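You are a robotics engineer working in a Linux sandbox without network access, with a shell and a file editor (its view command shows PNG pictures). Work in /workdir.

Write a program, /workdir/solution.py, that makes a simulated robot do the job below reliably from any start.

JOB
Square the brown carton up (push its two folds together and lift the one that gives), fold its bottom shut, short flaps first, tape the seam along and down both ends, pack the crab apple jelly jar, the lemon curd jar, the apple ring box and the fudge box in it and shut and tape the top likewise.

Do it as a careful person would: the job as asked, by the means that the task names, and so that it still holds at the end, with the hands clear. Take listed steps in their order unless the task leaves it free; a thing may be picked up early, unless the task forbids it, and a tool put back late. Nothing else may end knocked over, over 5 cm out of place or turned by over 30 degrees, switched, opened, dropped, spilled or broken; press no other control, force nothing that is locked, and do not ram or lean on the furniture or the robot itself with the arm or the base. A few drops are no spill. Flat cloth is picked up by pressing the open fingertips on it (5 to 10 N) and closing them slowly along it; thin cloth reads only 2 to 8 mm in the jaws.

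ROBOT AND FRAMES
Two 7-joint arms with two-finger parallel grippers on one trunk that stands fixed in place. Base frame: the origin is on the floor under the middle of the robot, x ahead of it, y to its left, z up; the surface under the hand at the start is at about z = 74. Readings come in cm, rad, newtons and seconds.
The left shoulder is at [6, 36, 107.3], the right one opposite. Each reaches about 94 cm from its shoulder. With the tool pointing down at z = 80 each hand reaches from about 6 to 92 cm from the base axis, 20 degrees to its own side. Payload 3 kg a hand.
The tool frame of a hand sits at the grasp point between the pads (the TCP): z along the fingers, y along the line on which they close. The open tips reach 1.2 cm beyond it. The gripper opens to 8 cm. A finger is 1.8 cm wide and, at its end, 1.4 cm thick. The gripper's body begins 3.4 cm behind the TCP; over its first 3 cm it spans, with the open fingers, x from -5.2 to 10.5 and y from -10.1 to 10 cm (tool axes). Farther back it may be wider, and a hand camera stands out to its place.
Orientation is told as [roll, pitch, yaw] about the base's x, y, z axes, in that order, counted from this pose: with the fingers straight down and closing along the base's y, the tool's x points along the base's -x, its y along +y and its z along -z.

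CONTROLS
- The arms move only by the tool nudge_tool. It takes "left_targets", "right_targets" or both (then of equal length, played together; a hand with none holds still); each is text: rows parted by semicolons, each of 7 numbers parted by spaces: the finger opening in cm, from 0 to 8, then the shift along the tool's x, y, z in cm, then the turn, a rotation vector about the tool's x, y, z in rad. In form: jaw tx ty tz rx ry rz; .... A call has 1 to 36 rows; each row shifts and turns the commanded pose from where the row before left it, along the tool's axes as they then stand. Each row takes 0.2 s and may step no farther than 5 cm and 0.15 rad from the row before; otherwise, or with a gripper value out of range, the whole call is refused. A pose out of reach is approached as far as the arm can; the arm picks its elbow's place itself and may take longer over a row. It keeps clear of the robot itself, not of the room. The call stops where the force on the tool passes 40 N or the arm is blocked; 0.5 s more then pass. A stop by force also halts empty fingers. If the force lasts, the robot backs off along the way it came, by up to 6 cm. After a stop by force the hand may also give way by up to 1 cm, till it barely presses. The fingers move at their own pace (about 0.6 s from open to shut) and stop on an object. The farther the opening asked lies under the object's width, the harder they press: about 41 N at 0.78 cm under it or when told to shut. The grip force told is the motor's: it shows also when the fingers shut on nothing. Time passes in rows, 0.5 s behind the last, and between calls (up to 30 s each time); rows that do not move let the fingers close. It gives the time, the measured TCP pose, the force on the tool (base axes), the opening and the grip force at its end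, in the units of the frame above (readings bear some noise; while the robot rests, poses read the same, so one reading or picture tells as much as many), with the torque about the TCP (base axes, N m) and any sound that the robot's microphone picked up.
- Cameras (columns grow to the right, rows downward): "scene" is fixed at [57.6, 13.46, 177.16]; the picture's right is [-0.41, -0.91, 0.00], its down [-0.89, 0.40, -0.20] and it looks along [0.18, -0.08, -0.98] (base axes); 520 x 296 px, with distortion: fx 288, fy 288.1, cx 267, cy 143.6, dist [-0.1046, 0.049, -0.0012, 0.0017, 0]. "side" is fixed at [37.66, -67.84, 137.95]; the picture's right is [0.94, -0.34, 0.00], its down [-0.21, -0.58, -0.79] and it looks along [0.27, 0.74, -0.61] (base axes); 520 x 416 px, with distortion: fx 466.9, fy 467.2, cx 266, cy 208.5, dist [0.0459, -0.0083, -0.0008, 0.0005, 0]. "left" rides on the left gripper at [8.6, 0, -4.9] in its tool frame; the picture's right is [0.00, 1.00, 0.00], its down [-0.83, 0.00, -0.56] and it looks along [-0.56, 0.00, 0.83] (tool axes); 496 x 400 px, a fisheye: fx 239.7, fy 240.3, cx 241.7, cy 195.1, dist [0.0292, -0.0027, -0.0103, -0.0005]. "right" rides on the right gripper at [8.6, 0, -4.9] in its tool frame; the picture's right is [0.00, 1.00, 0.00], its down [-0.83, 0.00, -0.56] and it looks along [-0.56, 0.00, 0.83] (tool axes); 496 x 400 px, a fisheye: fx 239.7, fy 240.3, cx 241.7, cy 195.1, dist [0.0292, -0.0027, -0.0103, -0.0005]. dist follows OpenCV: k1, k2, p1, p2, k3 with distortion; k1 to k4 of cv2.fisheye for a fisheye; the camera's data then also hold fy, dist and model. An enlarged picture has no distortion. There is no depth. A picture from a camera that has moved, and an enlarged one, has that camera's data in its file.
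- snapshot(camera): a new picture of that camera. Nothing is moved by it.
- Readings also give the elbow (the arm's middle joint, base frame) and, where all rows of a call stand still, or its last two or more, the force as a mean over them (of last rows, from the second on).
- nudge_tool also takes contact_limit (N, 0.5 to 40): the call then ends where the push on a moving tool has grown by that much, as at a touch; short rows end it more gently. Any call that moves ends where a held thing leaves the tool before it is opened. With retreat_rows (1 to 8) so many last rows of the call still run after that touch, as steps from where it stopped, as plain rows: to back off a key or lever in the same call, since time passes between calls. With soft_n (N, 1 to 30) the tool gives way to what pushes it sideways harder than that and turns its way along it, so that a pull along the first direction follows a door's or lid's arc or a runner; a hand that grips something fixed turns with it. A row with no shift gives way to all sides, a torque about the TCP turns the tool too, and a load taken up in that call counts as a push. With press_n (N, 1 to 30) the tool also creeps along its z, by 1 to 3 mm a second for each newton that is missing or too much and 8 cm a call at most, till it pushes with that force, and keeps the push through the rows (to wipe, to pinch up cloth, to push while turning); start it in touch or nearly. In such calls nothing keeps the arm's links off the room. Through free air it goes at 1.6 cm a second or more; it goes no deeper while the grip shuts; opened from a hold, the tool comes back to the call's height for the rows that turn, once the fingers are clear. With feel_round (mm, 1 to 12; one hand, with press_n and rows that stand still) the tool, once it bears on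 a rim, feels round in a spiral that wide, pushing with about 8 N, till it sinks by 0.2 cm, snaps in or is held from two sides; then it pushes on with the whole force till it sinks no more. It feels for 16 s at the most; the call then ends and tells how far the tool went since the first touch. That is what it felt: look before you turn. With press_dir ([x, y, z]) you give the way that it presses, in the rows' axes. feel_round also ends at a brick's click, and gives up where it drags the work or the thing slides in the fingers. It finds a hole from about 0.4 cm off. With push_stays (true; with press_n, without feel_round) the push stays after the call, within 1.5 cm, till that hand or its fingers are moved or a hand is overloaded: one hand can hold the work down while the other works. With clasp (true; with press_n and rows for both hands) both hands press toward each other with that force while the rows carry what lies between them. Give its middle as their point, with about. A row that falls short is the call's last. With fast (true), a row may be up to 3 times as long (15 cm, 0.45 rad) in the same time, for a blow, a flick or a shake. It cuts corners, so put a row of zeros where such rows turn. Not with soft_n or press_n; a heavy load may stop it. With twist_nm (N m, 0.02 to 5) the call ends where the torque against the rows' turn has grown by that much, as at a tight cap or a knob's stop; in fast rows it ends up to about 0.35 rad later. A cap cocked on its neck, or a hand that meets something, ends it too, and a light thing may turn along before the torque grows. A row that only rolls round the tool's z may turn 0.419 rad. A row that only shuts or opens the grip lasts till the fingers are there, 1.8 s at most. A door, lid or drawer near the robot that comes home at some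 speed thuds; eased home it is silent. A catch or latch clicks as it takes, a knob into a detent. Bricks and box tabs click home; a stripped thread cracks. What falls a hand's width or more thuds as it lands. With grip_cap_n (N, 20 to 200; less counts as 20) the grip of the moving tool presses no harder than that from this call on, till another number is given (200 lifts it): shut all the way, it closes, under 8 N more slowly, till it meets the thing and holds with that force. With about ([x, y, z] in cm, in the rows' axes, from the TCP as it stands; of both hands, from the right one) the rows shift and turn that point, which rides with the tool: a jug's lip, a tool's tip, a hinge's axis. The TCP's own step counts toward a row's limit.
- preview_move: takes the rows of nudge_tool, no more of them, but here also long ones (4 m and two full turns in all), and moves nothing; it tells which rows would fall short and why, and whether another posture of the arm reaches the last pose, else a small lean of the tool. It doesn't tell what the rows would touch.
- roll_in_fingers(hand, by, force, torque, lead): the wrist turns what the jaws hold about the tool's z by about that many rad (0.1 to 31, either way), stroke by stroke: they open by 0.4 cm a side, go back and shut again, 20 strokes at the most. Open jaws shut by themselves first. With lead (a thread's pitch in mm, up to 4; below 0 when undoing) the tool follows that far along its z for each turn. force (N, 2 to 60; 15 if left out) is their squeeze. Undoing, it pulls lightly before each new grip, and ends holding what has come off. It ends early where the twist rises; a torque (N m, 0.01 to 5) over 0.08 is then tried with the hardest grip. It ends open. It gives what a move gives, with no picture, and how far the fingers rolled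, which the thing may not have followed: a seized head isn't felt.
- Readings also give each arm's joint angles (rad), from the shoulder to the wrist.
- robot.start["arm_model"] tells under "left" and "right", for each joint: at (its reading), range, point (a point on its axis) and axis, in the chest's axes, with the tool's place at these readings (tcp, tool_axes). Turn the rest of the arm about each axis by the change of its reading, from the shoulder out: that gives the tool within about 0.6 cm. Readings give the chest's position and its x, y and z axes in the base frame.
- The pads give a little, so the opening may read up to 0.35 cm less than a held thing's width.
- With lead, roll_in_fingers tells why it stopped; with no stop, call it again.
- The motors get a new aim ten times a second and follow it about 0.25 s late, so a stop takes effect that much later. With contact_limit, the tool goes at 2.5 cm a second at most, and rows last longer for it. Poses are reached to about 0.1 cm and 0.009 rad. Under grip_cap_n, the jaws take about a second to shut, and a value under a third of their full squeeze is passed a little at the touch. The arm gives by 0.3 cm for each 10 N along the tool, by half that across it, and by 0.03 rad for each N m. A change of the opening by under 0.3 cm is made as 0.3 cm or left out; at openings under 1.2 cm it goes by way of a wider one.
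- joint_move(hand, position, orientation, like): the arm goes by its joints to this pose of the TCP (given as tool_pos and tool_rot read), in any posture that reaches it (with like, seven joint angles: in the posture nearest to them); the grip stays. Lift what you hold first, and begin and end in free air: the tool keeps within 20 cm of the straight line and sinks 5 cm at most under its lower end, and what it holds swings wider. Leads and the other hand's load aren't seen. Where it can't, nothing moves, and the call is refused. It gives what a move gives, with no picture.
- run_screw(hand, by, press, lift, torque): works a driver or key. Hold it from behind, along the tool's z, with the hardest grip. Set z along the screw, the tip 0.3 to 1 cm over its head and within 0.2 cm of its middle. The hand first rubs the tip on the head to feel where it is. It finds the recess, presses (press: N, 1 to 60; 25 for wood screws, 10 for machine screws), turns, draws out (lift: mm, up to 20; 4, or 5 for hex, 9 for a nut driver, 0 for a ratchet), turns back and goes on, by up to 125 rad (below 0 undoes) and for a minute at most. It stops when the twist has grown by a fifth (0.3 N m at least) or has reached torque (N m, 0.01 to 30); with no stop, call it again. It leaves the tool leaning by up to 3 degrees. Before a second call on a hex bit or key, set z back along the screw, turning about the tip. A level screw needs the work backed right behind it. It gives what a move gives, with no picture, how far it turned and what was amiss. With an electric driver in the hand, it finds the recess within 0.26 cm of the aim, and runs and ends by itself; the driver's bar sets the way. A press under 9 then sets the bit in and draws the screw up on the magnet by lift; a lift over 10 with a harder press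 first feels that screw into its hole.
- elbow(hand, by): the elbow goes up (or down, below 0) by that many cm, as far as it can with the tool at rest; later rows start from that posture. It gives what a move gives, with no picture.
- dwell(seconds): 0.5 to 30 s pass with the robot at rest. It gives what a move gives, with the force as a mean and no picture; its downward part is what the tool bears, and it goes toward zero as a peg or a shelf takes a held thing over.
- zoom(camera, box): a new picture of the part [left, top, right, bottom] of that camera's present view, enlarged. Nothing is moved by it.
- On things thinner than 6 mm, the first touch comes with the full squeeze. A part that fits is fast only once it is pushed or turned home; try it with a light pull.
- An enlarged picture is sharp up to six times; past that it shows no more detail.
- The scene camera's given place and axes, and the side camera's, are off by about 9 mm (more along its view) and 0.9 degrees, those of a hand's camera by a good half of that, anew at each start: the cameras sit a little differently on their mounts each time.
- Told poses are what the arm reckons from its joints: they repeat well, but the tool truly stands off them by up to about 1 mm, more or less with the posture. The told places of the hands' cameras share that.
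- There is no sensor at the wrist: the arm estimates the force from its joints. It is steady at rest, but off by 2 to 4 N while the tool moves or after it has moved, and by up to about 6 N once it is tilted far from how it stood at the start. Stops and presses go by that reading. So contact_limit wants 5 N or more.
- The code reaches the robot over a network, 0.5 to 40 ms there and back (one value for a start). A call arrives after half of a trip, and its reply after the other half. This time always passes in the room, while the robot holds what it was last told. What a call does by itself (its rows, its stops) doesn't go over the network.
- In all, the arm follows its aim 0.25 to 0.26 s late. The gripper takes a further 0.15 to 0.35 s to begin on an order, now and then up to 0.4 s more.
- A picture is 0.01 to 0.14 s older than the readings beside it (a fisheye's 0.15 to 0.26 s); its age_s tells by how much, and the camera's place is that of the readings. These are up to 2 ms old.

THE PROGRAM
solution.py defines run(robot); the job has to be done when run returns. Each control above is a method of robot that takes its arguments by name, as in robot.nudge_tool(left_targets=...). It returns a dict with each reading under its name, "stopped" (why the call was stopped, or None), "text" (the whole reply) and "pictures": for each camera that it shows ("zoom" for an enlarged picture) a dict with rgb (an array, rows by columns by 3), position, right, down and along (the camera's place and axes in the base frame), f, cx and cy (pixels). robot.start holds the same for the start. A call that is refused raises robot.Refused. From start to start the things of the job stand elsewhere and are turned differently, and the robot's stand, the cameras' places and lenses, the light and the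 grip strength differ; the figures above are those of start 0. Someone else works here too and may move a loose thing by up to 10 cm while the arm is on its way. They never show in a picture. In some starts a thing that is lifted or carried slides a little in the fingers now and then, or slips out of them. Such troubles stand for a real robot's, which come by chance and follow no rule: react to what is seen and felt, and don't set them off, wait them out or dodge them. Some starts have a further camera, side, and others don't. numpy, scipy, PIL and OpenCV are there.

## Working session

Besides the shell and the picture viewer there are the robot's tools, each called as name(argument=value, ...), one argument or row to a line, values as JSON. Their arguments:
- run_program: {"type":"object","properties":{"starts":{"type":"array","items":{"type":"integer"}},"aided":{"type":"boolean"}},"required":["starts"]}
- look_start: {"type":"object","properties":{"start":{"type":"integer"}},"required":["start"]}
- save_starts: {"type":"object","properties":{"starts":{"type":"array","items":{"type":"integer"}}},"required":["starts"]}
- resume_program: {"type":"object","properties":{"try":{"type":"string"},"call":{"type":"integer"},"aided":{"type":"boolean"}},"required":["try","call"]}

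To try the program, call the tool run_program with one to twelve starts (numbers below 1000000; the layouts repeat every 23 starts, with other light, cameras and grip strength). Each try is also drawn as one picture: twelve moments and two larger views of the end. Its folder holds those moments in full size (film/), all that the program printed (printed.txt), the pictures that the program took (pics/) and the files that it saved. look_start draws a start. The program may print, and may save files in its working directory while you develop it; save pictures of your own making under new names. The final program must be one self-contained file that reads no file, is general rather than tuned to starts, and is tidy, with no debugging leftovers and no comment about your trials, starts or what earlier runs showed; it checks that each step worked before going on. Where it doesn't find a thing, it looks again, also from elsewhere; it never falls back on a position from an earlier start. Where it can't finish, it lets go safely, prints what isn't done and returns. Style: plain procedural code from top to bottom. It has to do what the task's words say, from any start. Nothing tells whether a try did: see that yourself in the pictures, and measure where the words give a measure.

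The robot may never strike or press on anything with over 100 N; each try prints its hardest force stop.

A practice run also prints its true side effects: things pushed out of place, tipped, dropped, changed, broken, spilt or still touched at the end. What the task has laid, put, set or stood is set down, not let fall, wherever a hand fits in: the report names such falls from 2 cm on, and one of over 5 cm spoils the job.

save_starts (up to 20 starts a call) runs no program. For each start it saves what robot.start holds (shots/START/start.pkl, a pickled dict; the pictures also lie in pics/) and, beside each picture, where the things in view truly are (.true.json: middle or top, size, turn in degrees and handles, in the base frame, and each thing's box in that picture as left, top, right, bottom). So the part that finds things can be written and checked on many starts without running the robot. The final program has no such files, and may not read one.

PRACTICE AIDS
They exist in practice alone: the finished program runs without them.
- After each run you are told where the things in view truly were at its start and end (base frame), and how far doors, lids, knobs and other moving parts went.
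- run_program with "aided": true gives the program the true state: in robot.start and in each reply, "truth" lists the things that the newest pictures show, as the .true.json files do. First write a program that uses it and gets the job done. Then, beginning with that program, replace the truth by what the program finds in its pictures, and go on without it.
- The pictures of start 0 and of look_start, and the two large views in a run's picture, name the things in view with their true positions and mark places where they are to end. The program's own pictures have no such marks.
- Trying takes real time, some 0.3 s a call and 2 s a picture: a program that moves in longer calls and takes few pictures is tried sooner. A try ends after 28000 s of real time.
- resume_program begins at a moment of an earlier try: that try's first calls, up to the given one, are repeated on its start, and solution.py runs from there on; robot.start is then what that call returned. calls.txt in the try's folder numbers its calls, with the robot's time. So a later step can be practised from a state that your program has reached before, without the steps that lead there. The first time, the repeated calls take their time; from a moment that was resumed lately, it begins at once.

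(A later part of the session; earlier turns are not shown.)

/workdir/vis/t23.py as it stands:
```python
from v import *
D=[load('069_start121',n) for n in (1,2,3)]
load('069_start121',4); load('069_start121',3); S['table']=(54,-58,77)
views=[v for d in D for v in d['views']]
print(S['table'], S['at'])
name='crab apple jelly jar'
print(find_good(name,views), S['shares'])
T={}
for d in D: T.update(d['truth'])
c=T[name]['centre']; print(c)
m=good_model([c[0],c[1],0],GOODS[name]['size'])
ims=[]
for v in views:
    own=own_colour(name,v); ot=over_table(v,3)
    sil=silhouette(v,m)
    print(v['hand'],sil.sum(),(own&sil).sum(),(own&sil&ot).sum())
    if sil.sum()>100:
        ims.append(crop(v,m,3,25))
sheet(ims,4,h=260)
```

```bash
cd /workdir; sed -n 95,150p runs/096_start214/log.txt | cut -c1-260; cat src/t23.py
```

```text
   side [69.6, 36.1, -16.4, 2.5, 5.4, 89.6] 0.38 0.76 3104.5
   side [70.7, 36.6, -5.3, 2.2, 4.3, 182.5] 0.26 0.6 2525.5
   side [71.1, 35.7, -12.2, 3.3, -1.2, 273.3] 0.26 0.65 2194.25
look 38 t636 fallen gun H [69.4, 35.9, 2.7] yaw/pitch/roll [-19, 0, 1] | true H [65.5, 14.5, 2.9] yaw/pitch/roll [11, 0, 0] 
look 39 t652 gun [69.2, 35.5, -19.2] err [-0.1, -0.3, 0.8]  
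look 40 t664 upright [67.3, -14.8, 89.3, -1.9, 88.8, 89.5, 89.6, 87.2] err [0.0, -0.0, -0.1, 0.5, -1.1, -0.7, -0.3, -3.1] [0.53, 0.53] 
tape 0.76 [0.27 0.56]
pressing t672 l F[1, 0, 5] d[0.02, 0.09, 0.12] g7.00 r F[1, -2, 3] d[0.02, -0.02, 0.16] g6.92 
look 41 t678 upright [67.4, -11.1, 90.1, -2.0, 88.2, 88.1, 89.5, 86.9] err [0.0, 0.0, 0.1, 0.3, -1.7, -2.1, -0.4, -3.3] [0.52, 0.53] 
clasped t701 l F[-3, 14, 4] d[0.14, 0.75, -0.03] g5.04 r F[4, -14, 0] d[0.06, -0.79, -0.03] g5.04 
rolled t710 l F[2, 11, 0] d[0.3, 0.83, -0.17] g5.00 r F[0, -14, -2] d[-0.03, -0.59, -0.12] g5.04 
look 42 t723 upright [67.4, -10.9, 88.0, 3.0, -1.9, 1.6, 1.5, 0.6] err [-0.1, -0.0, -0.8, 1.1, -1.9, 0.3, 1.5, 0.7] [0.54, 0.51] 
look 43 t752 upright [67.7, -0.9, 40.5, 2.0, -1.4, 1.0, 2.2, 1.6] err [-0.0, 0.0, 0.4, -0.2, -1.4, -0.3, 2.2, 1.6] [0.59, 0.23] 
look 44 t791 upright [67.9, -0.7, 40.8, 2.6, -70.8, -72.9, -72.2, -73.3] err [0.0, -0.0, 0.2, -0.0, -0.2, 0.2, -1.2, -1.8] [0.69, 0.69] 
look 45 t802 crab apple jelly jar [59.9, 48.2, -0.0] err [-0.3, 0.1, 0.0]  
shut on crab apple jelly jar 5.0 lean 0 yaw -7 t808 l F[0, -2, 3] d[0.0, -0.08, 0.04] g4.92 r F[0, -1, 0] d[-0.03, 0.0, -0.06] g4.04 
picked crab apple jelly jar t809 l F[-2, -2, -1] d[-0.06, -0.04, 0.0] g4.92 r F[2, -1, 2] d[-0.02, 0.01, -0.06] g4.04 
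Trouble: a move did not finish: left hand out of reach, approached as far as the arm can: row 16 (row 16: joint 5, 7 at its end (1 is at the shoulder); short by 0.4 cm and 0.07 rad)
look 46 t829 lemon curd jar [78.1, -54.9, -0.0] err [-0.2, 0.1, 0.0]  
shut on lemon curd jar 5.0 lean 0 yaw -5 t835 l F[-2, -2, 0] d[-0.01, 0.02, 0.0] g4.92 r F[0, -1, 1] d[0.01, 0.02, 0.04] g4.92 
picked lemon curd jar t836 l F[-1, -1, -1] d[0.0, 0.01, 0.0] g4.92 r F[1, 0, -1] d[-0.02, -0.04, -0.01] g4.92 
  stopped t842 stopped in row 16 (right hand): the force on the tool passed its limit at 45 N (the readings are from after the stop); the commanded pose is now the measured one
Trouble: a move did not finish: stopped in row 16 (right hand): the force on the tool passed its limit at 45 N (the readings are from after the stop); the commanded pose is now the measured one
look 49 t863 crab apple jelly jar [56.6, 30.3, 0.0] err [-0.2, -0.1, 0.0]  size (5.0, 5.0, 6.2)  thud
look 52 t878 crab apple jelly jar [56.6, 30.5, 0.0] err [-0.2, 0.1, 0.0]  size (5.0, 5.0, 6.2) 
look 53 t884 crab apple jelly jar [56.6, 30.6, 0.0] err [-0.2, 0.2, 0.0]  
shut on crab apple jelly jar 5.0 lean 0 yaw -26 t890 l F[-1, -1, 2] d[-0.02, -0.04, -0.06] g4.92 r F[1, 0, 0] d[0.03, -0.03, -0.04] g4.92 
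picked crab apple jelly jar t891 l F[-1, -2, -2] d[-0.09, -0.01, 0.0] g4.92 r F[1, 0, 0] d[0.05, -0.04, -0.05] g4.92 
put crab apple jelly jar None [ 0.04 -0.07  0.22] t902 l F[0, -2, 0] d[0.04, -0.07, 0.12] g4.92 r F[1, -1, -1] d[0.03, -0.04, -0.04] g4.92 
look 55 t912 upright [67.7, -0.9, 40.3, 2.9, -70.9, -73.2, -72.5, -73.1] err [0.0, -0.0, -0.3, 0.8, -0.4, -0.1, -1.3, -1.7] [0.65] 
packed crab apple jelly jar 0.4106832997233035
look 58 t928 lemon curd jar [55.6, -30.6, -0.0] err [-0.2, -0.1, 0.0]  size (5.0, 5.0, 6.2)  thud
look 61 t941 lemon curd jar [55.7, -30.6, -0.0] err [-0.1, -0.1, 0.0]  size (5.0, 5.0, 6.2) 
look 62 t945 lemon curd jar [55.6, -30.5, -0.0] err [-0.2, -0.0, 0.0]  
shut on lemon curd jar 5.0 lean 0 yaw 16 t951 l F[2, -1, -1] d[0.04, 0.09, -0.01] g6.00 r F[0, -1, 1] d[-0.04, 0.06, 0.07] g4.92 
picked lemon curd jar t952 l F[1, -2, -1] d[0.05, 0.09, -0.02] g6.00 r F[0, -2, -2] d[0.0, 0.04, 0.1] g4.92 
put lemon curd jar None [-0.04  0.01  0.22] t964 l F[0, -1, 1] d[0.04, 0.06, -0.01] g6.00 r F[1, 0, 1] d[-0.04, 0.01, 0.12] g4.92 
look 64 t974 upright [67.8, -0.9, 40.2, 3.0, -70.9, -72.5, -72.4, -72.8] err [0.1, -0.0, -0.3, 0.9, 0.0, 0.6, -1.2, -1.4] [0.69] 
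packed lemon curd jar 0.2514081198971032
look 65 t985 apple ring box [77.8, 51.3, 0.4] err [-0.2, 0.2, 0.4]  
shut on apple ring box 4.0 lean 0 yaw 0 t990 l F[-1, -1, 1] d[0.0, 0.01, 0.0] g3.92 r F[1, 0, 1] d[-0.01, 0.01, -0.01] g6.00 
picked apple ring box t991 l F[0, -1, -1] d[0.02, 0.02, -0.12] g3.92 r F[1, 0, 1] d[0.01, 0.02, -0.02] g6.00 
put apple ring box None [0.08 0.01 0.15] t1004 l F[1, -2, 1] d[0.08, 0.01, 0.05] g3.92 r F[2, 0, 2] d[-0.01, 0.04, -0.01] g6.00 
look 67 t1013 upright [67.8, -0.9, 40.2, 2.9, -71.3, -73.3, -72.6, -73.3] err [0.1, -0.0, -0.3, 0.8, -0.4, -0.2, -1.4, -1.9] [0.69] 
packed apple ring box 0.85222840884005
look 68 t1023 fudge box [64.9, -50.2, 1.0] err [0.0, 0.1, 0.0]  
shut on fudge box 4.5 lean 0 yaw 1 t1028 l F[1, -1, 0] d[0.03, 0.0, 0.03] g5.04 r F[1, -2, 1] d[-0.03, -0.02, 0.06] g4.32 
  stopped t1030 stopped in row 2 (right hand): the held thing left the tool; the commanded pose is now the measured one
Trouble: a move did not finish: stopped in row 2 (right hand): the held thing left the tool; the commanded pose is now the measured one
look 70 t1046 upright [67.8, -0.9, 40.2, 2.9, -71.3, -72.9, -72.3, -73.3] err [0.1, -0.0, -0.3, 0.8, -0.4, 0.2, -1.1, -1.9] [0.68] 
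packed fudge box 0.0
look 73 t1066 fudge box [64.9, -50.2, 1.1] err [0.0, -0.0, 0.1]  size (7.0, 4.5, 4.0) 
look 74 t1071 fudge box [64.9, -50.1, 0.8] err [0.0, 0.1, -0.2]  
shut on fudge box 4.5 lean 0 yaw 1 t1077 l F[0, -1, 2] d[0.0, -0.04, 0.05] g7.04 r F[1, 0, 3] d[-0.02, 0.06, -0.02] g4.28 
picked fudge box t1078 l F[0, -1, 2] d[0.01, -0.04, 0.05] g7.04 r F[1, -1, 0] d[-0.05, 0.07, 0.0] g4.24 
put fudge box None [-0.05  0.06  1.43] t1090 l F[1, -1, 2] d[-0.02, -0.03, 0.06] g7.04 r F[-2, -3, 7] d[-0.05, 0.06, 0.13] g4.24 


# ---------------------------------------------------------------- the job

def run(robot):
    setup(robot)
    to_do = ['square the carton up', 'fold its bottom shut', 'tape its bottom', *('pack the ' + name for name in GOODS),
             'fold its top shut', 'tape its top']
    try:
        q = survey()
        clear_table(q)
        q = square_up(q)
        to_do.pop(0)
        q = shut(stand_up(q), ON_FLAPS)
        to_do.pop(0)
        q = seal(q, ON_FLAPS)
        to_do.pop(0)
        q = open_top(turn_over(q))
        for name in list(GOODS)[:2]: attempt(tip, name)
        for name in GOODS:
            q = pack(name, q)
            to_do.pop(0)
        q = shut(raise_top(q), ON_BASE)
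        to_do.pop(0)
        seal(q, ON_BASE)
        to_do.pop(0)
    except Exception as trouble:
        print('Stopped: %s.' % trouble)
        back_off()
        for hand in HANDS:
            attempt(put_back, hand)
    attempt(rest)
    if 'gun home' in S:
        to_do.append('put the tape gun back')
    print('Not done: %s.' % ', '.join(to_do) if to_do else 'The carton is packed and taped.')


def tip(name):
    hand = GOODS[name]['hand']; rest()
    back, grip, lean = pick(name, 0.7)
    spot = S['at'][name]; yaw = bearing(at(spot, 0, 0, 0) - shoulder(hand)) + (S['now']['time'] * 37 % 60 - 30)
    go(hand, (at([*spot[:2], yaw], 0, 0, 12), S['cmd'][hand][1]))
    go(hand, *arc(hand, (at([*spot[:2], yaw], -2, 0, 7.5), leaning(yaw, 65))))
    go(hand, jaw=8); wait(1.0)
    go(hand, shifted(hand, 12 * UP))
    print('TIPPED', name)
```

```bash
cd /workdir; for s in 212 214 221; do echo == $s; grep -n "lay_strip" runs/096_start$s/joints.txt | cut -c1-200 | awk 'NR<=14'; done
```

```text
== 212
147:t378 travel<lay_strip<tape l [-0.18, 0.49, 0.52, 1.4, 0.98, 0.84, -0.86] p[79.5, 8.9, 121.7] F[-2, -1, -2] g2.18/22 r [-0.46, 1.22, 1.25, 1.29, -0.46, 1.37, -1.63] p[69.8, -7.2, 94.9] F[1, -1, -2]
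148:t379 bear_down<lay_strip<tape l [-0.18, 0.49, 0.52, 1.4, 0.98, 0.84, -0.86] p[79.5, 8.8, 121.7] F[-2, -1, -3] g2.18/22 r [-0.45, 1.24, 1.23, 1.3, -0.47, 1.34, -1.64] p[69.8, -7.1, 92.9] F[-1, -1, 
149:t380 bear_down<lay_strip<tape l [-0.18, 0.49, 0.52, 1.4, 0.98, 0.84, -0.86] p[79.5, 8.8, 121.7] F[-2, -1, -2] g2.18/22 r [-0.45, 1.24, 1.23, 1.3, -0.47, 1.34, -1.64] p[69.8, -7.1, 92.9] F[0, 0, 8]
150:t382 take_posture<lay_strip<tape l [0.11, 0.45, 0.13, 1.38, 1.17, 0.95, -0.9] p[79.5, 8.8, 121.8] F[0, 0, -4] g2.18/22 r [-0.45, 1.24, 1.23, 1.3, -0.47, 1.34, -1.64] p[69.8, -7.2, 92.9] F[0, 0, 8]
151:t383 take_posture<lay_strip<tape l [0.43, 0.46, -0.31, 1.38, 1.36, 1.06, -0.94] p[79.5, 8.8, 121.8] F[0, 0, -6] g2.18/21 r [-0.45, 1.24, 1.23, 1.3, -0.47, 1.34, -1.64] p[69.8, -7.2, 92.9] F[-1, -2
152:t384 take_posture<lay_strip<tape l [0.69, 0.53, -0.69, 1.37, 1.53, 1.18, -0.95] p[79.5, 8.8, 121.8] F[0, 0, -4] g2.18/22 r [-0.45, 1.24, 1.23, 1.3, -0.47, 1.34, -1.64] p[69.8, -7.2, 92.9] F[-1, -2
153:t389 lay_strip<tape<seal l [2.15, 0.92, -1.27, 1.98, 2.62, 0.23, -2.22] p[48.1, -15.4, 100.6] F[-2, 1, -2] g2.18/22 r [-0.45, 1.24, 1.23, 1.3, -0.47, 1.34, -1.65] p[69.8, -7.2, 92.9] F[-1, -2, 9] 
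155:t391 lay_strip<tape<seal l [2.12, 0.88, -1.27, 2.0, 2.57, 0.27, -2.22] p[49.7, -14.2, 101.0] F[-6, -5, -4] g2.22/22 r [-0.45, 1.24, 1.22, 1.3, -0.47, 1.34, -1.64] p[69.9, -7.2, 92.9] F[0, 0, 8] g7
156:t392 roll<lay_strip<tape l [2.12, 0.87, -1.28, 2.0, 2.55, 0.26, -2.21] p[49.8, -14.2, 101.6] F[-5, -4, -5] g2.26/22 r [-0.45, 1.24, 1.22, 1.3, -0.47, 1.34, -1.64] p[69.9, -7.2, 92.9] F[0, 0, 8] g7
157:t394 roll<lay_strip<tape l [2.12, 0.87, -1.28, 2.0, 2.55, 0.26, -2.21] p[49.7, -14.2, 101.6] F[-4, -4, -4] g2.26/22 r [-0.45, 1.24, 1.22, 1.3, -0.47, 1.34, -1.64] p[69.9, -7.2, 92.9] F[0, 0, 8] g7
158:t395 roll<lay_strip<tape l [2.13, 0.84, -1.29, 2.0, 2.51, 0.24, -2.2] p[49.7, -14.2, 103.0] F[-3, -3, -5] g2.26/22 r [-0.45, 1.24, 1.22, 1.3, -0.47, 1.34, -1.64] p[69.9, -7.2, 92.9] F[0, 0, 9] g7.
159:t397 roll<lay_strip<tape l [2.12, 0.83, -1.28, 1.99, 2.52, 0.24, -2.21] p[49.7, -14.2, 103.0] F[-3, -6, -2] g2.26/22 r [-0.45, 1.24, 1.22, 1.3, -0.47, 1.34, -1.64] p[69.9, -7.2, 92.9] F[1, 0, 8] g
160:t398 roll<lay_strip<tape l [2.12, 0.78, -1.29, 1.99, 2.47, 0.22, -2.2] p[50.0, -14.0, 104.4] F[-4, -2, -4] g2.26/22 r [-0.45, 1.24, 1.22, 1.3, -0.47, 1.34, -1.64] p[69.9, -7.2, 92.9] F[1, 0, 8] g7
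161:t400 roll<lay_strip<tape l [2.13, 0.79, -1.3, 1.99, 2.47, 0.23, -2.19] p[49.9, -14.0, 104.4] F[-5, -4, -4] g2.26/22 r [-0.45, 1.24, 1.22, 1.3, -0.47, 1.34, -1.64] p[69.9, -7.2, 92.9] F[1, 0, 8] g7
== 214
164:t428 travel<lay_strip<tape l [-0.37, 0.55, 0.81, 1.43, 0.8, 0.74, -0.78] p[79.7, 9.2, 121.6] F[0, -1, -2] g2.20/44 r [-0.43, 1.23, 1.23, 1.24, -0.45, 1.4, -1.66] p[70.2, -7.0, 94.8] F[1, -1, 1] g8
165:t429 bear_down<lay_strip<tape l [-0.37, 0.55, 0.81, 1.43, 0.8, 0.74, -0.78] p[79.7, 9.2, 121.6] F[0, -1, -2] g2.20/44 r [-0.42, 1.25, 1.21, 1.25, -0.46, 1.37, -1.67] p[70.3, -7.0, 92.9] F[0, -1, 9
166:t429 bear_down<lay_strip<tape l [-0.37, 0.55, 0.81, 1.43, 0.8, 0.74, -0.78] p[79.7, 9.2, 121.7] F[0, -1, -2] g2.20/44 r [-0.42, 1.25, 1.21, 1.25, -0.46, 1.37, -1.67] p[70.3, -7.0, 92.9] F[-1, -2, 
167:t431 take_posture<lay_strip<tape l [-0.03, 0.46, 0.31, 1.4, 1.1, 0.88, -0.89] p[79.7, 9.3, 121.7] F[3, -3, -1] g2.20/44 r [-0.42, 1.25, 1.21, 1.25, -0.46, 1.37, -1.67] p[70.3, -7.1, 92.9] F[2, -1,
168:t432 take_posture<lay_strip<tape l [0.35, 0.44, -0.19, 1.39, 1.31, 1.0, -0.93] p[79.7, 9.2, 121.8] F[1, -2, -3] g2.20/44 r [-0.42, 1.25, 1.21, 1.25, -0.46, 1.37, -1.67] p[70.3, -7.0, 92.9] F[1, -1
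169:t434 take_posture<lay_strip<tape l [0.7, 0.52, -0.69, 1.38, 1.54, 1.16, -0.96] p[79.7, 9.2, 121.7] F[0, -2, -1] g2.20/44 r [-0.42, 1.25, 1.21, 1.25, -0.46, 1.37, -1.67] p[70.3, -7.0, 92.9] F[1, -1
170:t438 lay_strip<tape<seal l [1.92, 0.58, -1.07, 1.94, 2.59, 0.16, -2.38] p[50.8, -13.9, 102.5] F[0, -1, -1] g2.20/44 r [-0.42, 1.25, 1.21, 1.25, -0.46, 1.37, -1.67] p[70.3, -7.0, 92.9] F[1, 0, 13] 
172:t441 lay_strip<tape<seal l [1.86, 0.53, -1.04, 1.95, 2.51, 0.2, -2.34] p[52.4, -12.7, 103.0] F[-6, -5, -2] g2.20/44 r [-0.42, 1.25, 1.21, 1.25, -0.46, 1.37, -1.67] p[70.4, -7.0, 92.9] F[3, 0, 13] 
173:t442 roll<lay_strip<tape l [1.86, 0.52, -1.04, 1.95, 2.5, 0.18, -2.34] p[52.4, -12.7, 103.5] F[-4, -5, -2] g2.20/44 r [-0.42, 1.25, 1.21, 1.25, -0.46, 1.37, -1.67] p[70.4, -7.0, 92.9] F[3, 0, 12] 
174:t443 roll<lay_strip<tape l [1.84, 0.48, -1.02, 1.94, 2.47, 0.15, -2.35] p[52.4, -12.6, 104.8] F[-4, -6, -1] g2.20/44 r [-0.42, 1.25, 1.21, 1.25, -0.46, 1.37, -1.67] p[70.4, -7.0, 92.9] F[3, 0, 12]
175:t444 roll<lay_strip<tape l [1.83, 0.44, -1.0, 1.93, 2.42, 0.12, -2.33] p[52.5, -12.5, 106.2] F[-4, -5, -2] g2.20/44 r [-0.42, 1.25, 1.21, 1.25, -0.46, 1.37, -1.67] p[70.4, -7.0, 92.9] F[3, 1, 12] 
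176:t452 roll<lay_strip<tape l [1.04, 0.46, -0.8, 1.82, 1.79, 1.02, -1.23] p[70.5, 2.0, 108.6] F[0, -3, 6] g2.20/44 r [-0.42, 1.25, 1.21, 1.25, -0.46, 1.37, -1.67] p[70.4, -7.0, 92.9] F[3, 1, 12] g8.0
177:t460 roll<lay_strip<tape l [1.26, 0.42, -0.92, 1.84, 1.74, 0.64, -1.64] p[70.8, 2.1, 110.8] F[-1, -2, 7] g2.20/44 r [-0.42, 1.25, 1.21, 1.25, -0.46, 1.37, -1.67] p[70.4, -7.0, 92.9] F[4, 1, 12] g8
178:t466 roll<lay_strip<tape l [0.91, 0.62, -0.85, 1.6, 1.73, 1.01, -1.4] p[78.9, 8.8, 109.4] F[2, -2, -1] g2.20/44 r [-0.42, 1.24, 1.21, 1.25, -0.46, 1.37, -1.67] p[70.3, -7.0, 92.9] F[1, 0, 13] g8.0
== 221
186:t465 travel<lay_strip<tape l [-0.39, 0.56, 0.83, 1.43, 0.78, 0.73, -0.78] p[79.8, 9.3, 121.8] F[-4, -5, -4] g2.19/30 r [-0.43, 1.23, 1.24, 1.24, -0.46, 1.4, -1.65] p[70.3, -7.0, 94.9] F[1, 0, 2] g
187:t466 bear_down<lay_strip<tape l [-0.39, 0.56, 0.83, 1.43, 0.78, 0.73, -0.78] p[79.8, 9.3, 121.8] F[-4, -5, -4] g2.19/29 r [-0.42, 1.25, 1.22, 1.25, -0.46, 1.37, -1.66] p[70.3, -7.0, 92.9] F[-2, -1
188:t468 take_posture<lay_strip<tape l [-0.05, 0.46, 0.34, 1.4, 1.08, 0.87, -0.89] p[79.7, 9.3, 121.8] F[-4, -5, -5] g2.19/29 r [-0.42, 1.25, 1.22, 1.25, -0.46, 1.37, -1.66] p[70.3, -7.0, 92.9] F[-1, 
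189:t469 take_posture<lay_strip<tape l [0.33, 0.44, -0.17, 1.39, 1.3, 1.0, -0.93] p[79.7, 9.3, 121.8] F[-3, -5, -5] g2.19/28 r [-0.42, 1.25, 1.22, 1.25, -0.46, 1.37, -1.66] p[70.3, -7.0, 92.9] F[-1, -
190:t471 take_posture<lay_strip<tape l [0.7, 0.53, -0.7, 1.38, 1.54, 1.16, -0.95] p[79.7, 9.3, 121.7] F[-4, -4, -4] g2.19/29 r [-0.42, 1.25, 1.22, 1.25, -0.46, 1.37, -1.66] p[70.4, -7.0, 92.9] F[-1, -
191:t475 lay_strip<tape<seal l [1.92, 0.58, -1.08, 1.94, 2.6, 0.18, -2.4] p[50.8, -13.8, 102.4] F[-3, -4, -4] g2.19/29 r [-0.42, 1.25, 1.22, 1.24, -0.46, 1.37, -1.66] p[70.4, -7.0, 92.9] F[0, 0, 13] g
193:t478 lay_strip<tape<seal l [1.87, 0.54, -1.06, 1.96, 2.54, 0.21, -2.37] p[52.5, -12.5, 102.9] F[-9, -8, -4] g2.24/29 r [-0.42, 1.25, 1.22, 1.24, -0.46, 1.37, -1.66] p[70.4, -7.0, 92.9] F[2, 1, 12]
194:t478 roll<lay_strip<tape l [1.87, 0.53, -1.06, 1.95, 2.52, 0.2, -2.37] p[52.6, -12.5, 103.4] F[-7, -7, -5] g2.24/29 r [-0.42, 1.25, 1.22, 1.24, -0.46, 1.37, -1.66] p[70.4, -7.0, 92.9] F[2, 1, 12] 
195:t480 roll<lay_strip<tape l [1.87, 0.5, -1.05, 1.95, 2.48, 0.17, -2.35] p[52.6, -12.5, 104.7] F[-7, -6, -6] g2.24/30 r [-0.42, 1.25, 1.22, 1.24, -0.46, 1.37, -1.66] p[70.4, -7.0, 92.9] F[2, 1, 12] 
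196:t481 roll<lay_strip<tape l [1.86, 0.46, -1.04, 1.94, 2.44, 0.14, -2.34] p[52.6, -12.4, 106.1] F[-8, -7, -6] g2.24/29 r [-0.42, 1.25, 1.22, 1.24, -0.46, 1.37, -1.66] p[70.4, -7.0, 92.9] F[2, 1, 12]
197:t488 roll<lay_strip<tape l [1.06, 0.48, -0.83, 1.82, 1.8, 1.04, -1.24] p[70.6, 2.0, 108.5] F[-5, -6, 5] g2.24/29 r [-0.42, 1.25, 1.22, 1.24, -0.46, 1.37, -1.66] p[70.5, -6.9, 92.9] F[2, 1, 12] g7.
198:t496 roll<lay_strip<tape l [1.27, 0.43, -0.93, 1.84, 1.74, 0.65, -1.65] p[70.8, 2.1, 110.8] F[-4, -4, 6] g2.19/29 r [-0.42, 1.25, 1.22, 1.24, -0.46, 1.37, -1.66] p[70.4, -6.9, 92.9] F[2, 1, 12] g7
199:t503 roll<lay_strip<tape l [0.91, 0.63, -0.86, 1.59, 1.74, 1.02, -1.4] p[78.9, 8.5, 109.4] F[-2, -3, -3] g2.24/29 r [-0.42, 1.25, 1.22, 1.24, -0.46, 1.37, -1.66] p[70.4, -7.0, 92.9] F[0, 0, 13] g7
200:t507 roll<lay_strip<tape l [0.41, 1.01, -0.65, 1.08, 1.9, 1.45, -0.85] p[86.7, 14.9, 103.2] F[0, -2, -2] g2.30/28 r [-0.42, 1.25, 1.22, 1.24, -0.46, 1.38, -1.67] p[70.3, -7.0, 92.9] F[-2, -2, 13] 
```

```bash
cd /workdir; cat src/a_motion.py
```

```text
"""Set up a flat carton, tape its bottom, pack four goods in it and tape its top.

Things are found by fitting models of them to the pictures of the hands' cameras. After each step the robot looks again,
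and repeats the step if it has not worked.
"""
import contextlib
import itertools
import math
import warnings

import cv2
import numpy as np
from scipy.ndimage import binary_fill_holes
from scipy.spatial import ConvexHull
from scipy.spatial.transform import Rotation as Rot

warnings.filterwarnings('ignore', message='Gimbal lock')

# Lengths are in cm and angles in degrees. A pose is (position, 3 x 3 matrix of the tool's axes).
HANDS = ('left', 'right')
SIDE = {'left': 1, 'right': -1}
UP = np.array([0.0, 0.0, 1.0])
DOWN = np.diag([-1.0, 1.0, -1.0])
TABLE = 74.0
TIP = 1.2                   # how far the fingertips reach beyond the TCP
FINGER = 0.88               # half of a finger's width
BODY = 3.4                  # how far behind the TCP the gripper's body begins
UNDERSIDE = np.array([[2.5, y, -BODY] for y in range(-10, 11, 5)] + [[7.3, 0, -4.7], [10.5, 0, -4.7]])     # of a hand that leans
HAND = np.array([[x, y, -BODY] for x in (-2.5, 2.5) for y in range(-10, 11, 5)]
                + [[-5.2, 0, -4.3], [7.3, 0, -4.7], [10.5, 0, -4.7], [0, -4.4, TIP], [0, 4.4, TIP]])
EASY_REACH = 77.0           # up to here from its shoulder a hand takes things from straight above

# The carton. Its place is (x, y, yaw of its length); its flaps are counted from upright, inward.
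LONG, SHORT, WALL, FLAP, CARD = 21.0, 15.0, 9.6, 7.5, 0.35
STEP, SLOT = 0.4, 0.3       # the short flaps are hinged so much lower; all flaps are so much narrower at each side
FLAT = 2.0                  # how far it gapes when flat
LYING, ON_FLAPS, ON_BASE = 0.0, 17.05, 9.8      # how it stands: the height of its upper hinges, if it has any

# The tape gun, in its own frame: x from the handle to the roller, y toward the roll, z up as it lies on the table.
GUN = 'tape gun'
HANDLE = 2.2                # its handle's thickness
GUN_AXIS = 2.9              # height of its middle plane as it lies
ROLL_AT, ROLLER_AT, ROLLER = np.array([13.1, 2.6, 0.0]), np.array([23.55, -3.35, 0.0]), 1.2
GRIP_AT = np.array([5.6, 0.0, 0.35])
END_AT, HANG = -3.6, 28.5   # where its handle's end is gripped, and how far it hangs down from there
GUN_TILT = 30.0             # so tilted, the hand's body rests on the handle and the gun cannot droop

# The goods, each with the hand that takes it and its spot in the carton (along, across).
GOODS = {
    'crab apple jelly jar': dict(size=(5.0, 5.0, 6.2), colour='red', hand='left', spot=(-5.0, -4.0)),
    'lemon curd jar': dict(size=(5.0, 5.0, 6.2), colour='yellow', hand='right', spot=(4.6, 4.1)),
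    'apple ring box': dict(size=(7.5, 4.0, 6.0), colour='green', hand='left', spot=(4.6, -2.8)),
    'fudge box': dict(size=(7.0, 4.5, 4.0), colour='purple', hand='right', spot=(-5.0, 2.9)),
}

S = {}                      # the robot, its newest readings, what it was last told and what it has found


class Failed(Exception):
    """A step did not work."""


# ---------------------------------------------------------------- geometry

def unit(v):
    v = np.asarray(v, float)
    return v / np.linalg.norm(v)


def sin(deg):
    return np.sin(np.radians(deg))


def cos(deg):
    return np.cos(np.radians(deg))


def rot(axis, deg):
    return Rot.from_rotvec(unit(axis) * math.radians(deg)).as_matrix()


def wrap(deg, period=360):
    return (deg + period / 2) % period - period / 2


def heading(deg):
    return np.array([cos(deg), sin(deg), 0.0])


def bearing(v):
    return math.degrees(math.atan2(v[1], v[0]))


def down(yaw):
    return rot(UP, yaw) @ DOWN


def frame(z, y):
    z = unit(z)
    y = unit(np.asarray(y, float) - z * (np.asarray(y, float) @ z))
    return np.column_stack([np.cross(y, z), y, z])


def at(place, a, b, z):
    """The point a along and b across a place (x, y, yaw), z above the table."""
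    return np.array([place[0], place[1], TABLE + z]) + a * heading(place[2]) + b * heading(place[2] + 90)


def shoulder(hand):
    return np.array([6.0, 36.0 * SIDE[hand], 107.3])


# ---------------------------------------------------------------- moving the arms

def call(control, **arguments):
    try:
        S['now'] = getattr(S['robot'], control)(**arguments)
    except S['robot'].Refused as refusal:
        raise Failed('the robot refused: %s' % refusal)
    S['heard'] += ' '.join(line for line in S['now']['text'].split('\n') if 'heard' in line)
    return S['now']


def pose(hand):
    now = S['now']
    return np.array(now[hand + '_tool_pos'], float), Rot.from_euler('xyz', now[hand + '_tool_rot']).as_matrix() @ DOWN


def force(hand):
    return np.array(S['now'][hand + '_contact_force'], float)


def gap(hand):
    return S['now'][hand + '_finger_gap']


def holds(hand):
    return S['jaw'][hand] == 0 and gap(hand) > 1.5


def wait(seconds):
    call('dwell', seconds=seconds)


def setup(robot):
    S.update(robot=robot, heard='', at={}, put_back={}, fallen=set(), size={name: good['size'] for name, good in GOODS.items()})
    wait(0.5)
    S['cmd'] = {h: pose(h) for h in HANDS}
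    S['jaw'] = {h: 8.0 for h in HANDS}


def rows(hand, poses):
    p0, r0 = S['cmd'][hand]
    out = []
    for p, r in poses:
        out.append('%.2f %.4f %.4f %.4f %.5f %.5f %.5f' % (
            S['jaw'][hand], *(r0.T @ (p - p0)), *Rot.from_matrix(r0.T @ r).as_rotvec()))
        p0, r0 = p, r
    return '; '.join(out)


def follow(paths, step=4.0, turn=0.14, jaw=None, **options):
    """Play the hands' paths (equally long lists of poses) together, in rows of at most step cm and turn rad."""
    for hand in paths:
        if jaw is not None:
            S['jaw'][hand] = jaw
    dense = {h: [] for h in paths}
    last = {h: S['cmd'][h] for h in paths}
    for goals in zip(*paths.values()):
        goal = dict(zip(paths, goals))
        spin = {h: Rot.from_matrix(last[h][1].T @ goal[h][1]).as_rotvec() for h in paths}
        n = math.ceil(max(max(np.linalg.norm(goal[h][0] - last[h][0]) / step, np.linalg.norm(spin[h]) / turn, 0.5)
                          for h in paths) - 1e-6)
        for h in paths:
            dense[h] += [(last[h][0] + (goal[h][0] - last[h][0]) * k / n,
                          last[h][1] @ Rot.from_rotvec(spin[h] * k / n).as_matrix()) for k in range(1, n + 1)]
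        last = goal
    for i in range(0, len(dense[hand]), 36):
        part = {h: dense[h][i:i + 36] for h in paths}
        reply = call('nudge_tool', **{h + '_targets': rows(h, part[h]) for h in paths}, **options)
        short = [line for line in reply['text'].split('\n') if 'short' in line]
        for h in paths:
            off = np.linalg.norm(pose(h)[0] - part[h][-1][0]) > 2.0
            S['cmd'][h] = pose(h) if reply['stopped'] or short or off else part[h][-1]
        if reply['stopped'] and 'contact_limit' in options:
            break
        if reply['stopped'] or short:
            raise Failed('a move did not finish: %s' % (reply['stopped'] or short[0]))
    return reply


def go(hand, *poses, **options):
    return follow({hand: poses or [S['cmd'][hand]]}, **options)


def approach(paths, step=1.0):
    """Play paths on which the hands should meet nothing, and stop at once if they do."""
    if follow(paths, step=step, contact_limit=12)['stopped']:
        raise Failed('a hand met something on its way')


def both(poses, values, **options):
    """Move both hands through poses(side, value) for each of the values."""
    return follow({h: [poses(SIDE[h], v) for v in values] for h in HANDS}, **options)


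def shifted(hand, by):
    p, r = S['cmd'][hand]
    return p + by, r


def lean_and_yaw(hand, p, r):
    """Split an orientation into a lean and the yaw by which the wrist gets there."""
    axis = np.cross(-UP, r[:, 2])
    lean = axis / (np.linalg.norm(axis) + 1e-12) * math.acos(np.clip(-r[2, 2], -1, 1))
    yaw = bearing(-(Rot.from_rotvec(-lean).as_matrix() @ r)[:, 0])
    middle = bearing(p - shoulder(hand)) - 57 * SIDE[hand]
    return lean, middle + wrap(yaw - middle)


def arc(hand, goal, n=8):
    """A straight path to a pose on which the wrist turns the way that it has room for."""
    start = S['cmd'][hand]
    (lean0, yaw0), (lean1, yaw1) = lean_and_yaw(hand, *start), lean_and_yaw(hand, *goal)
    return [(start[0] + (goal[0] - start[0]) * t,
             Rot.from_rotvec(lean0 + (lean1 - lean0) * t).as_matrix() @ down(yaw0 + (yaw1 - yaw0) * t))
            for t in np.arange(1, n + 1) / n]


def stretch(hand, p, r):
    """By how much a pose asks for more than the arm's easy length from shoulder to wrist."""
    out = p - 20.7 * r[:, 2] - shoulder(hand)
    return max(0.0, math.hypot(out @ r[:, 2], np.linalg.norm(np.cross(out, r[:, 2])) - 8.5) - 70.5)


def within_reach(hand, p, r):
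    return p - 1.1 * stretch(hand, p, r) * heading(bearing(p - 20.7 * r[:, 2] - shoulder(hand))), r


def travel(goals, height, **options):
    """Take the hands up to a height over the table, across, and down to their goals."""
    def high(p, r):
        return np.array([p[0], p[1], max(p[2], TABLE + height)]), r

    n = math.ceil(max(abs(lean_and_yaw(h, *g)[1] - lean_and_yaw(h, *S['cmd'][h])[1]) for h, g in goals.items()) / 48 + 0.01)
    paths = {}
    for hand, goal in goals.items():
        start = S['cmd'][hand]
        S['cmd'][hand] = high(*start)
        paths[hand] = [within_reach(hand, *via) for via in [high(*start)] + arc(hand, high(*goal), n)] + [goal]
        S['cmd'][hand] = start
    return follow(paths, **options)


def bear_down(hand, poses, newtons):
    """Step through the poses until the hand bears on something with a force."""
    free = force(hand)[2]
    for goal in poses:
        go(hand, goal, step=0.8)
        if force(hand)[2] - free > newtons:
            return
    raise Failed('the %s hand meets nothing to bear on' % hand)


def take_posture(hand, posture, parts):
    """Swing the arm round its hand, as near to a posture as it can; each move covers a part of the way that is left."""
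    p, r = S['cmd'][hand]
    for part in parts:
        joints = np.array(S['now'][hand + '_joint angles'])
        if abs(posture - joints).max() > 0.2:
            with contextlib.suppress(Failed):
                call('joint_move', hand=hand, position=p.tolist(), orientation=Rot.from_matrix(r @ DOWN).as_euler('xyz').tolist(),
                     like=(joints + part * (posture - joints)).tolist())
            S['cmd'][hand] = pose(hand)


def rest(*hands, swing=1.1):
    """Take hands out of the way. With more swing an arm keeps its elbow out from here on, which leaves room for the other."""
    posture = np.array([0.07 - swing, -0.11 - 0.13 * swing, swing, 2.23, 0.24 * swing, 1.05, -0.4 - 0.19 * swing])
    travel({h: (np.array([56.0, 30.0 * SIDE[h], TABLE + 32]), down(-30 * SIDE[h])) for h in hands or HANDS}, 30)
    for hand in hands or HANDS:
        take_posture(hand, posture, (1.0, 0.5, 1.0, 0.3, 1.0))


def back_off():
    """Lift both hands off whatever they bear on. A hand that carries something keeps it."""
    for hand in HANDS:
        try:
            p, r = S['cmd'][hand] = pose(hand)
            if not holds(hand):
                go(hand, jaw=min(8.0, gap(hand) + 2))
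                p = p - 2.5 * r[:, 2]
            go(hand, (p, r), within_reach(hand, p + UP * np.clip(TABLE + 30 - p[2], 3, 14), r), step=1.5)
        except Failed as trouble:
            print('The %s hand is not clear: %s' % (hand, trouble))


def attempt(action, *arguments):
    """Tell whether an action ran to its end; if not, the hands back off."""
    try:
        action(*arguments)
    except Failed as trouble:
        print('Trouble: %s' % trouble)
        back_off()
        return False
    return True


def tries(failure, count=3):
    yield from range(count)
    raise Failed(failure)
```

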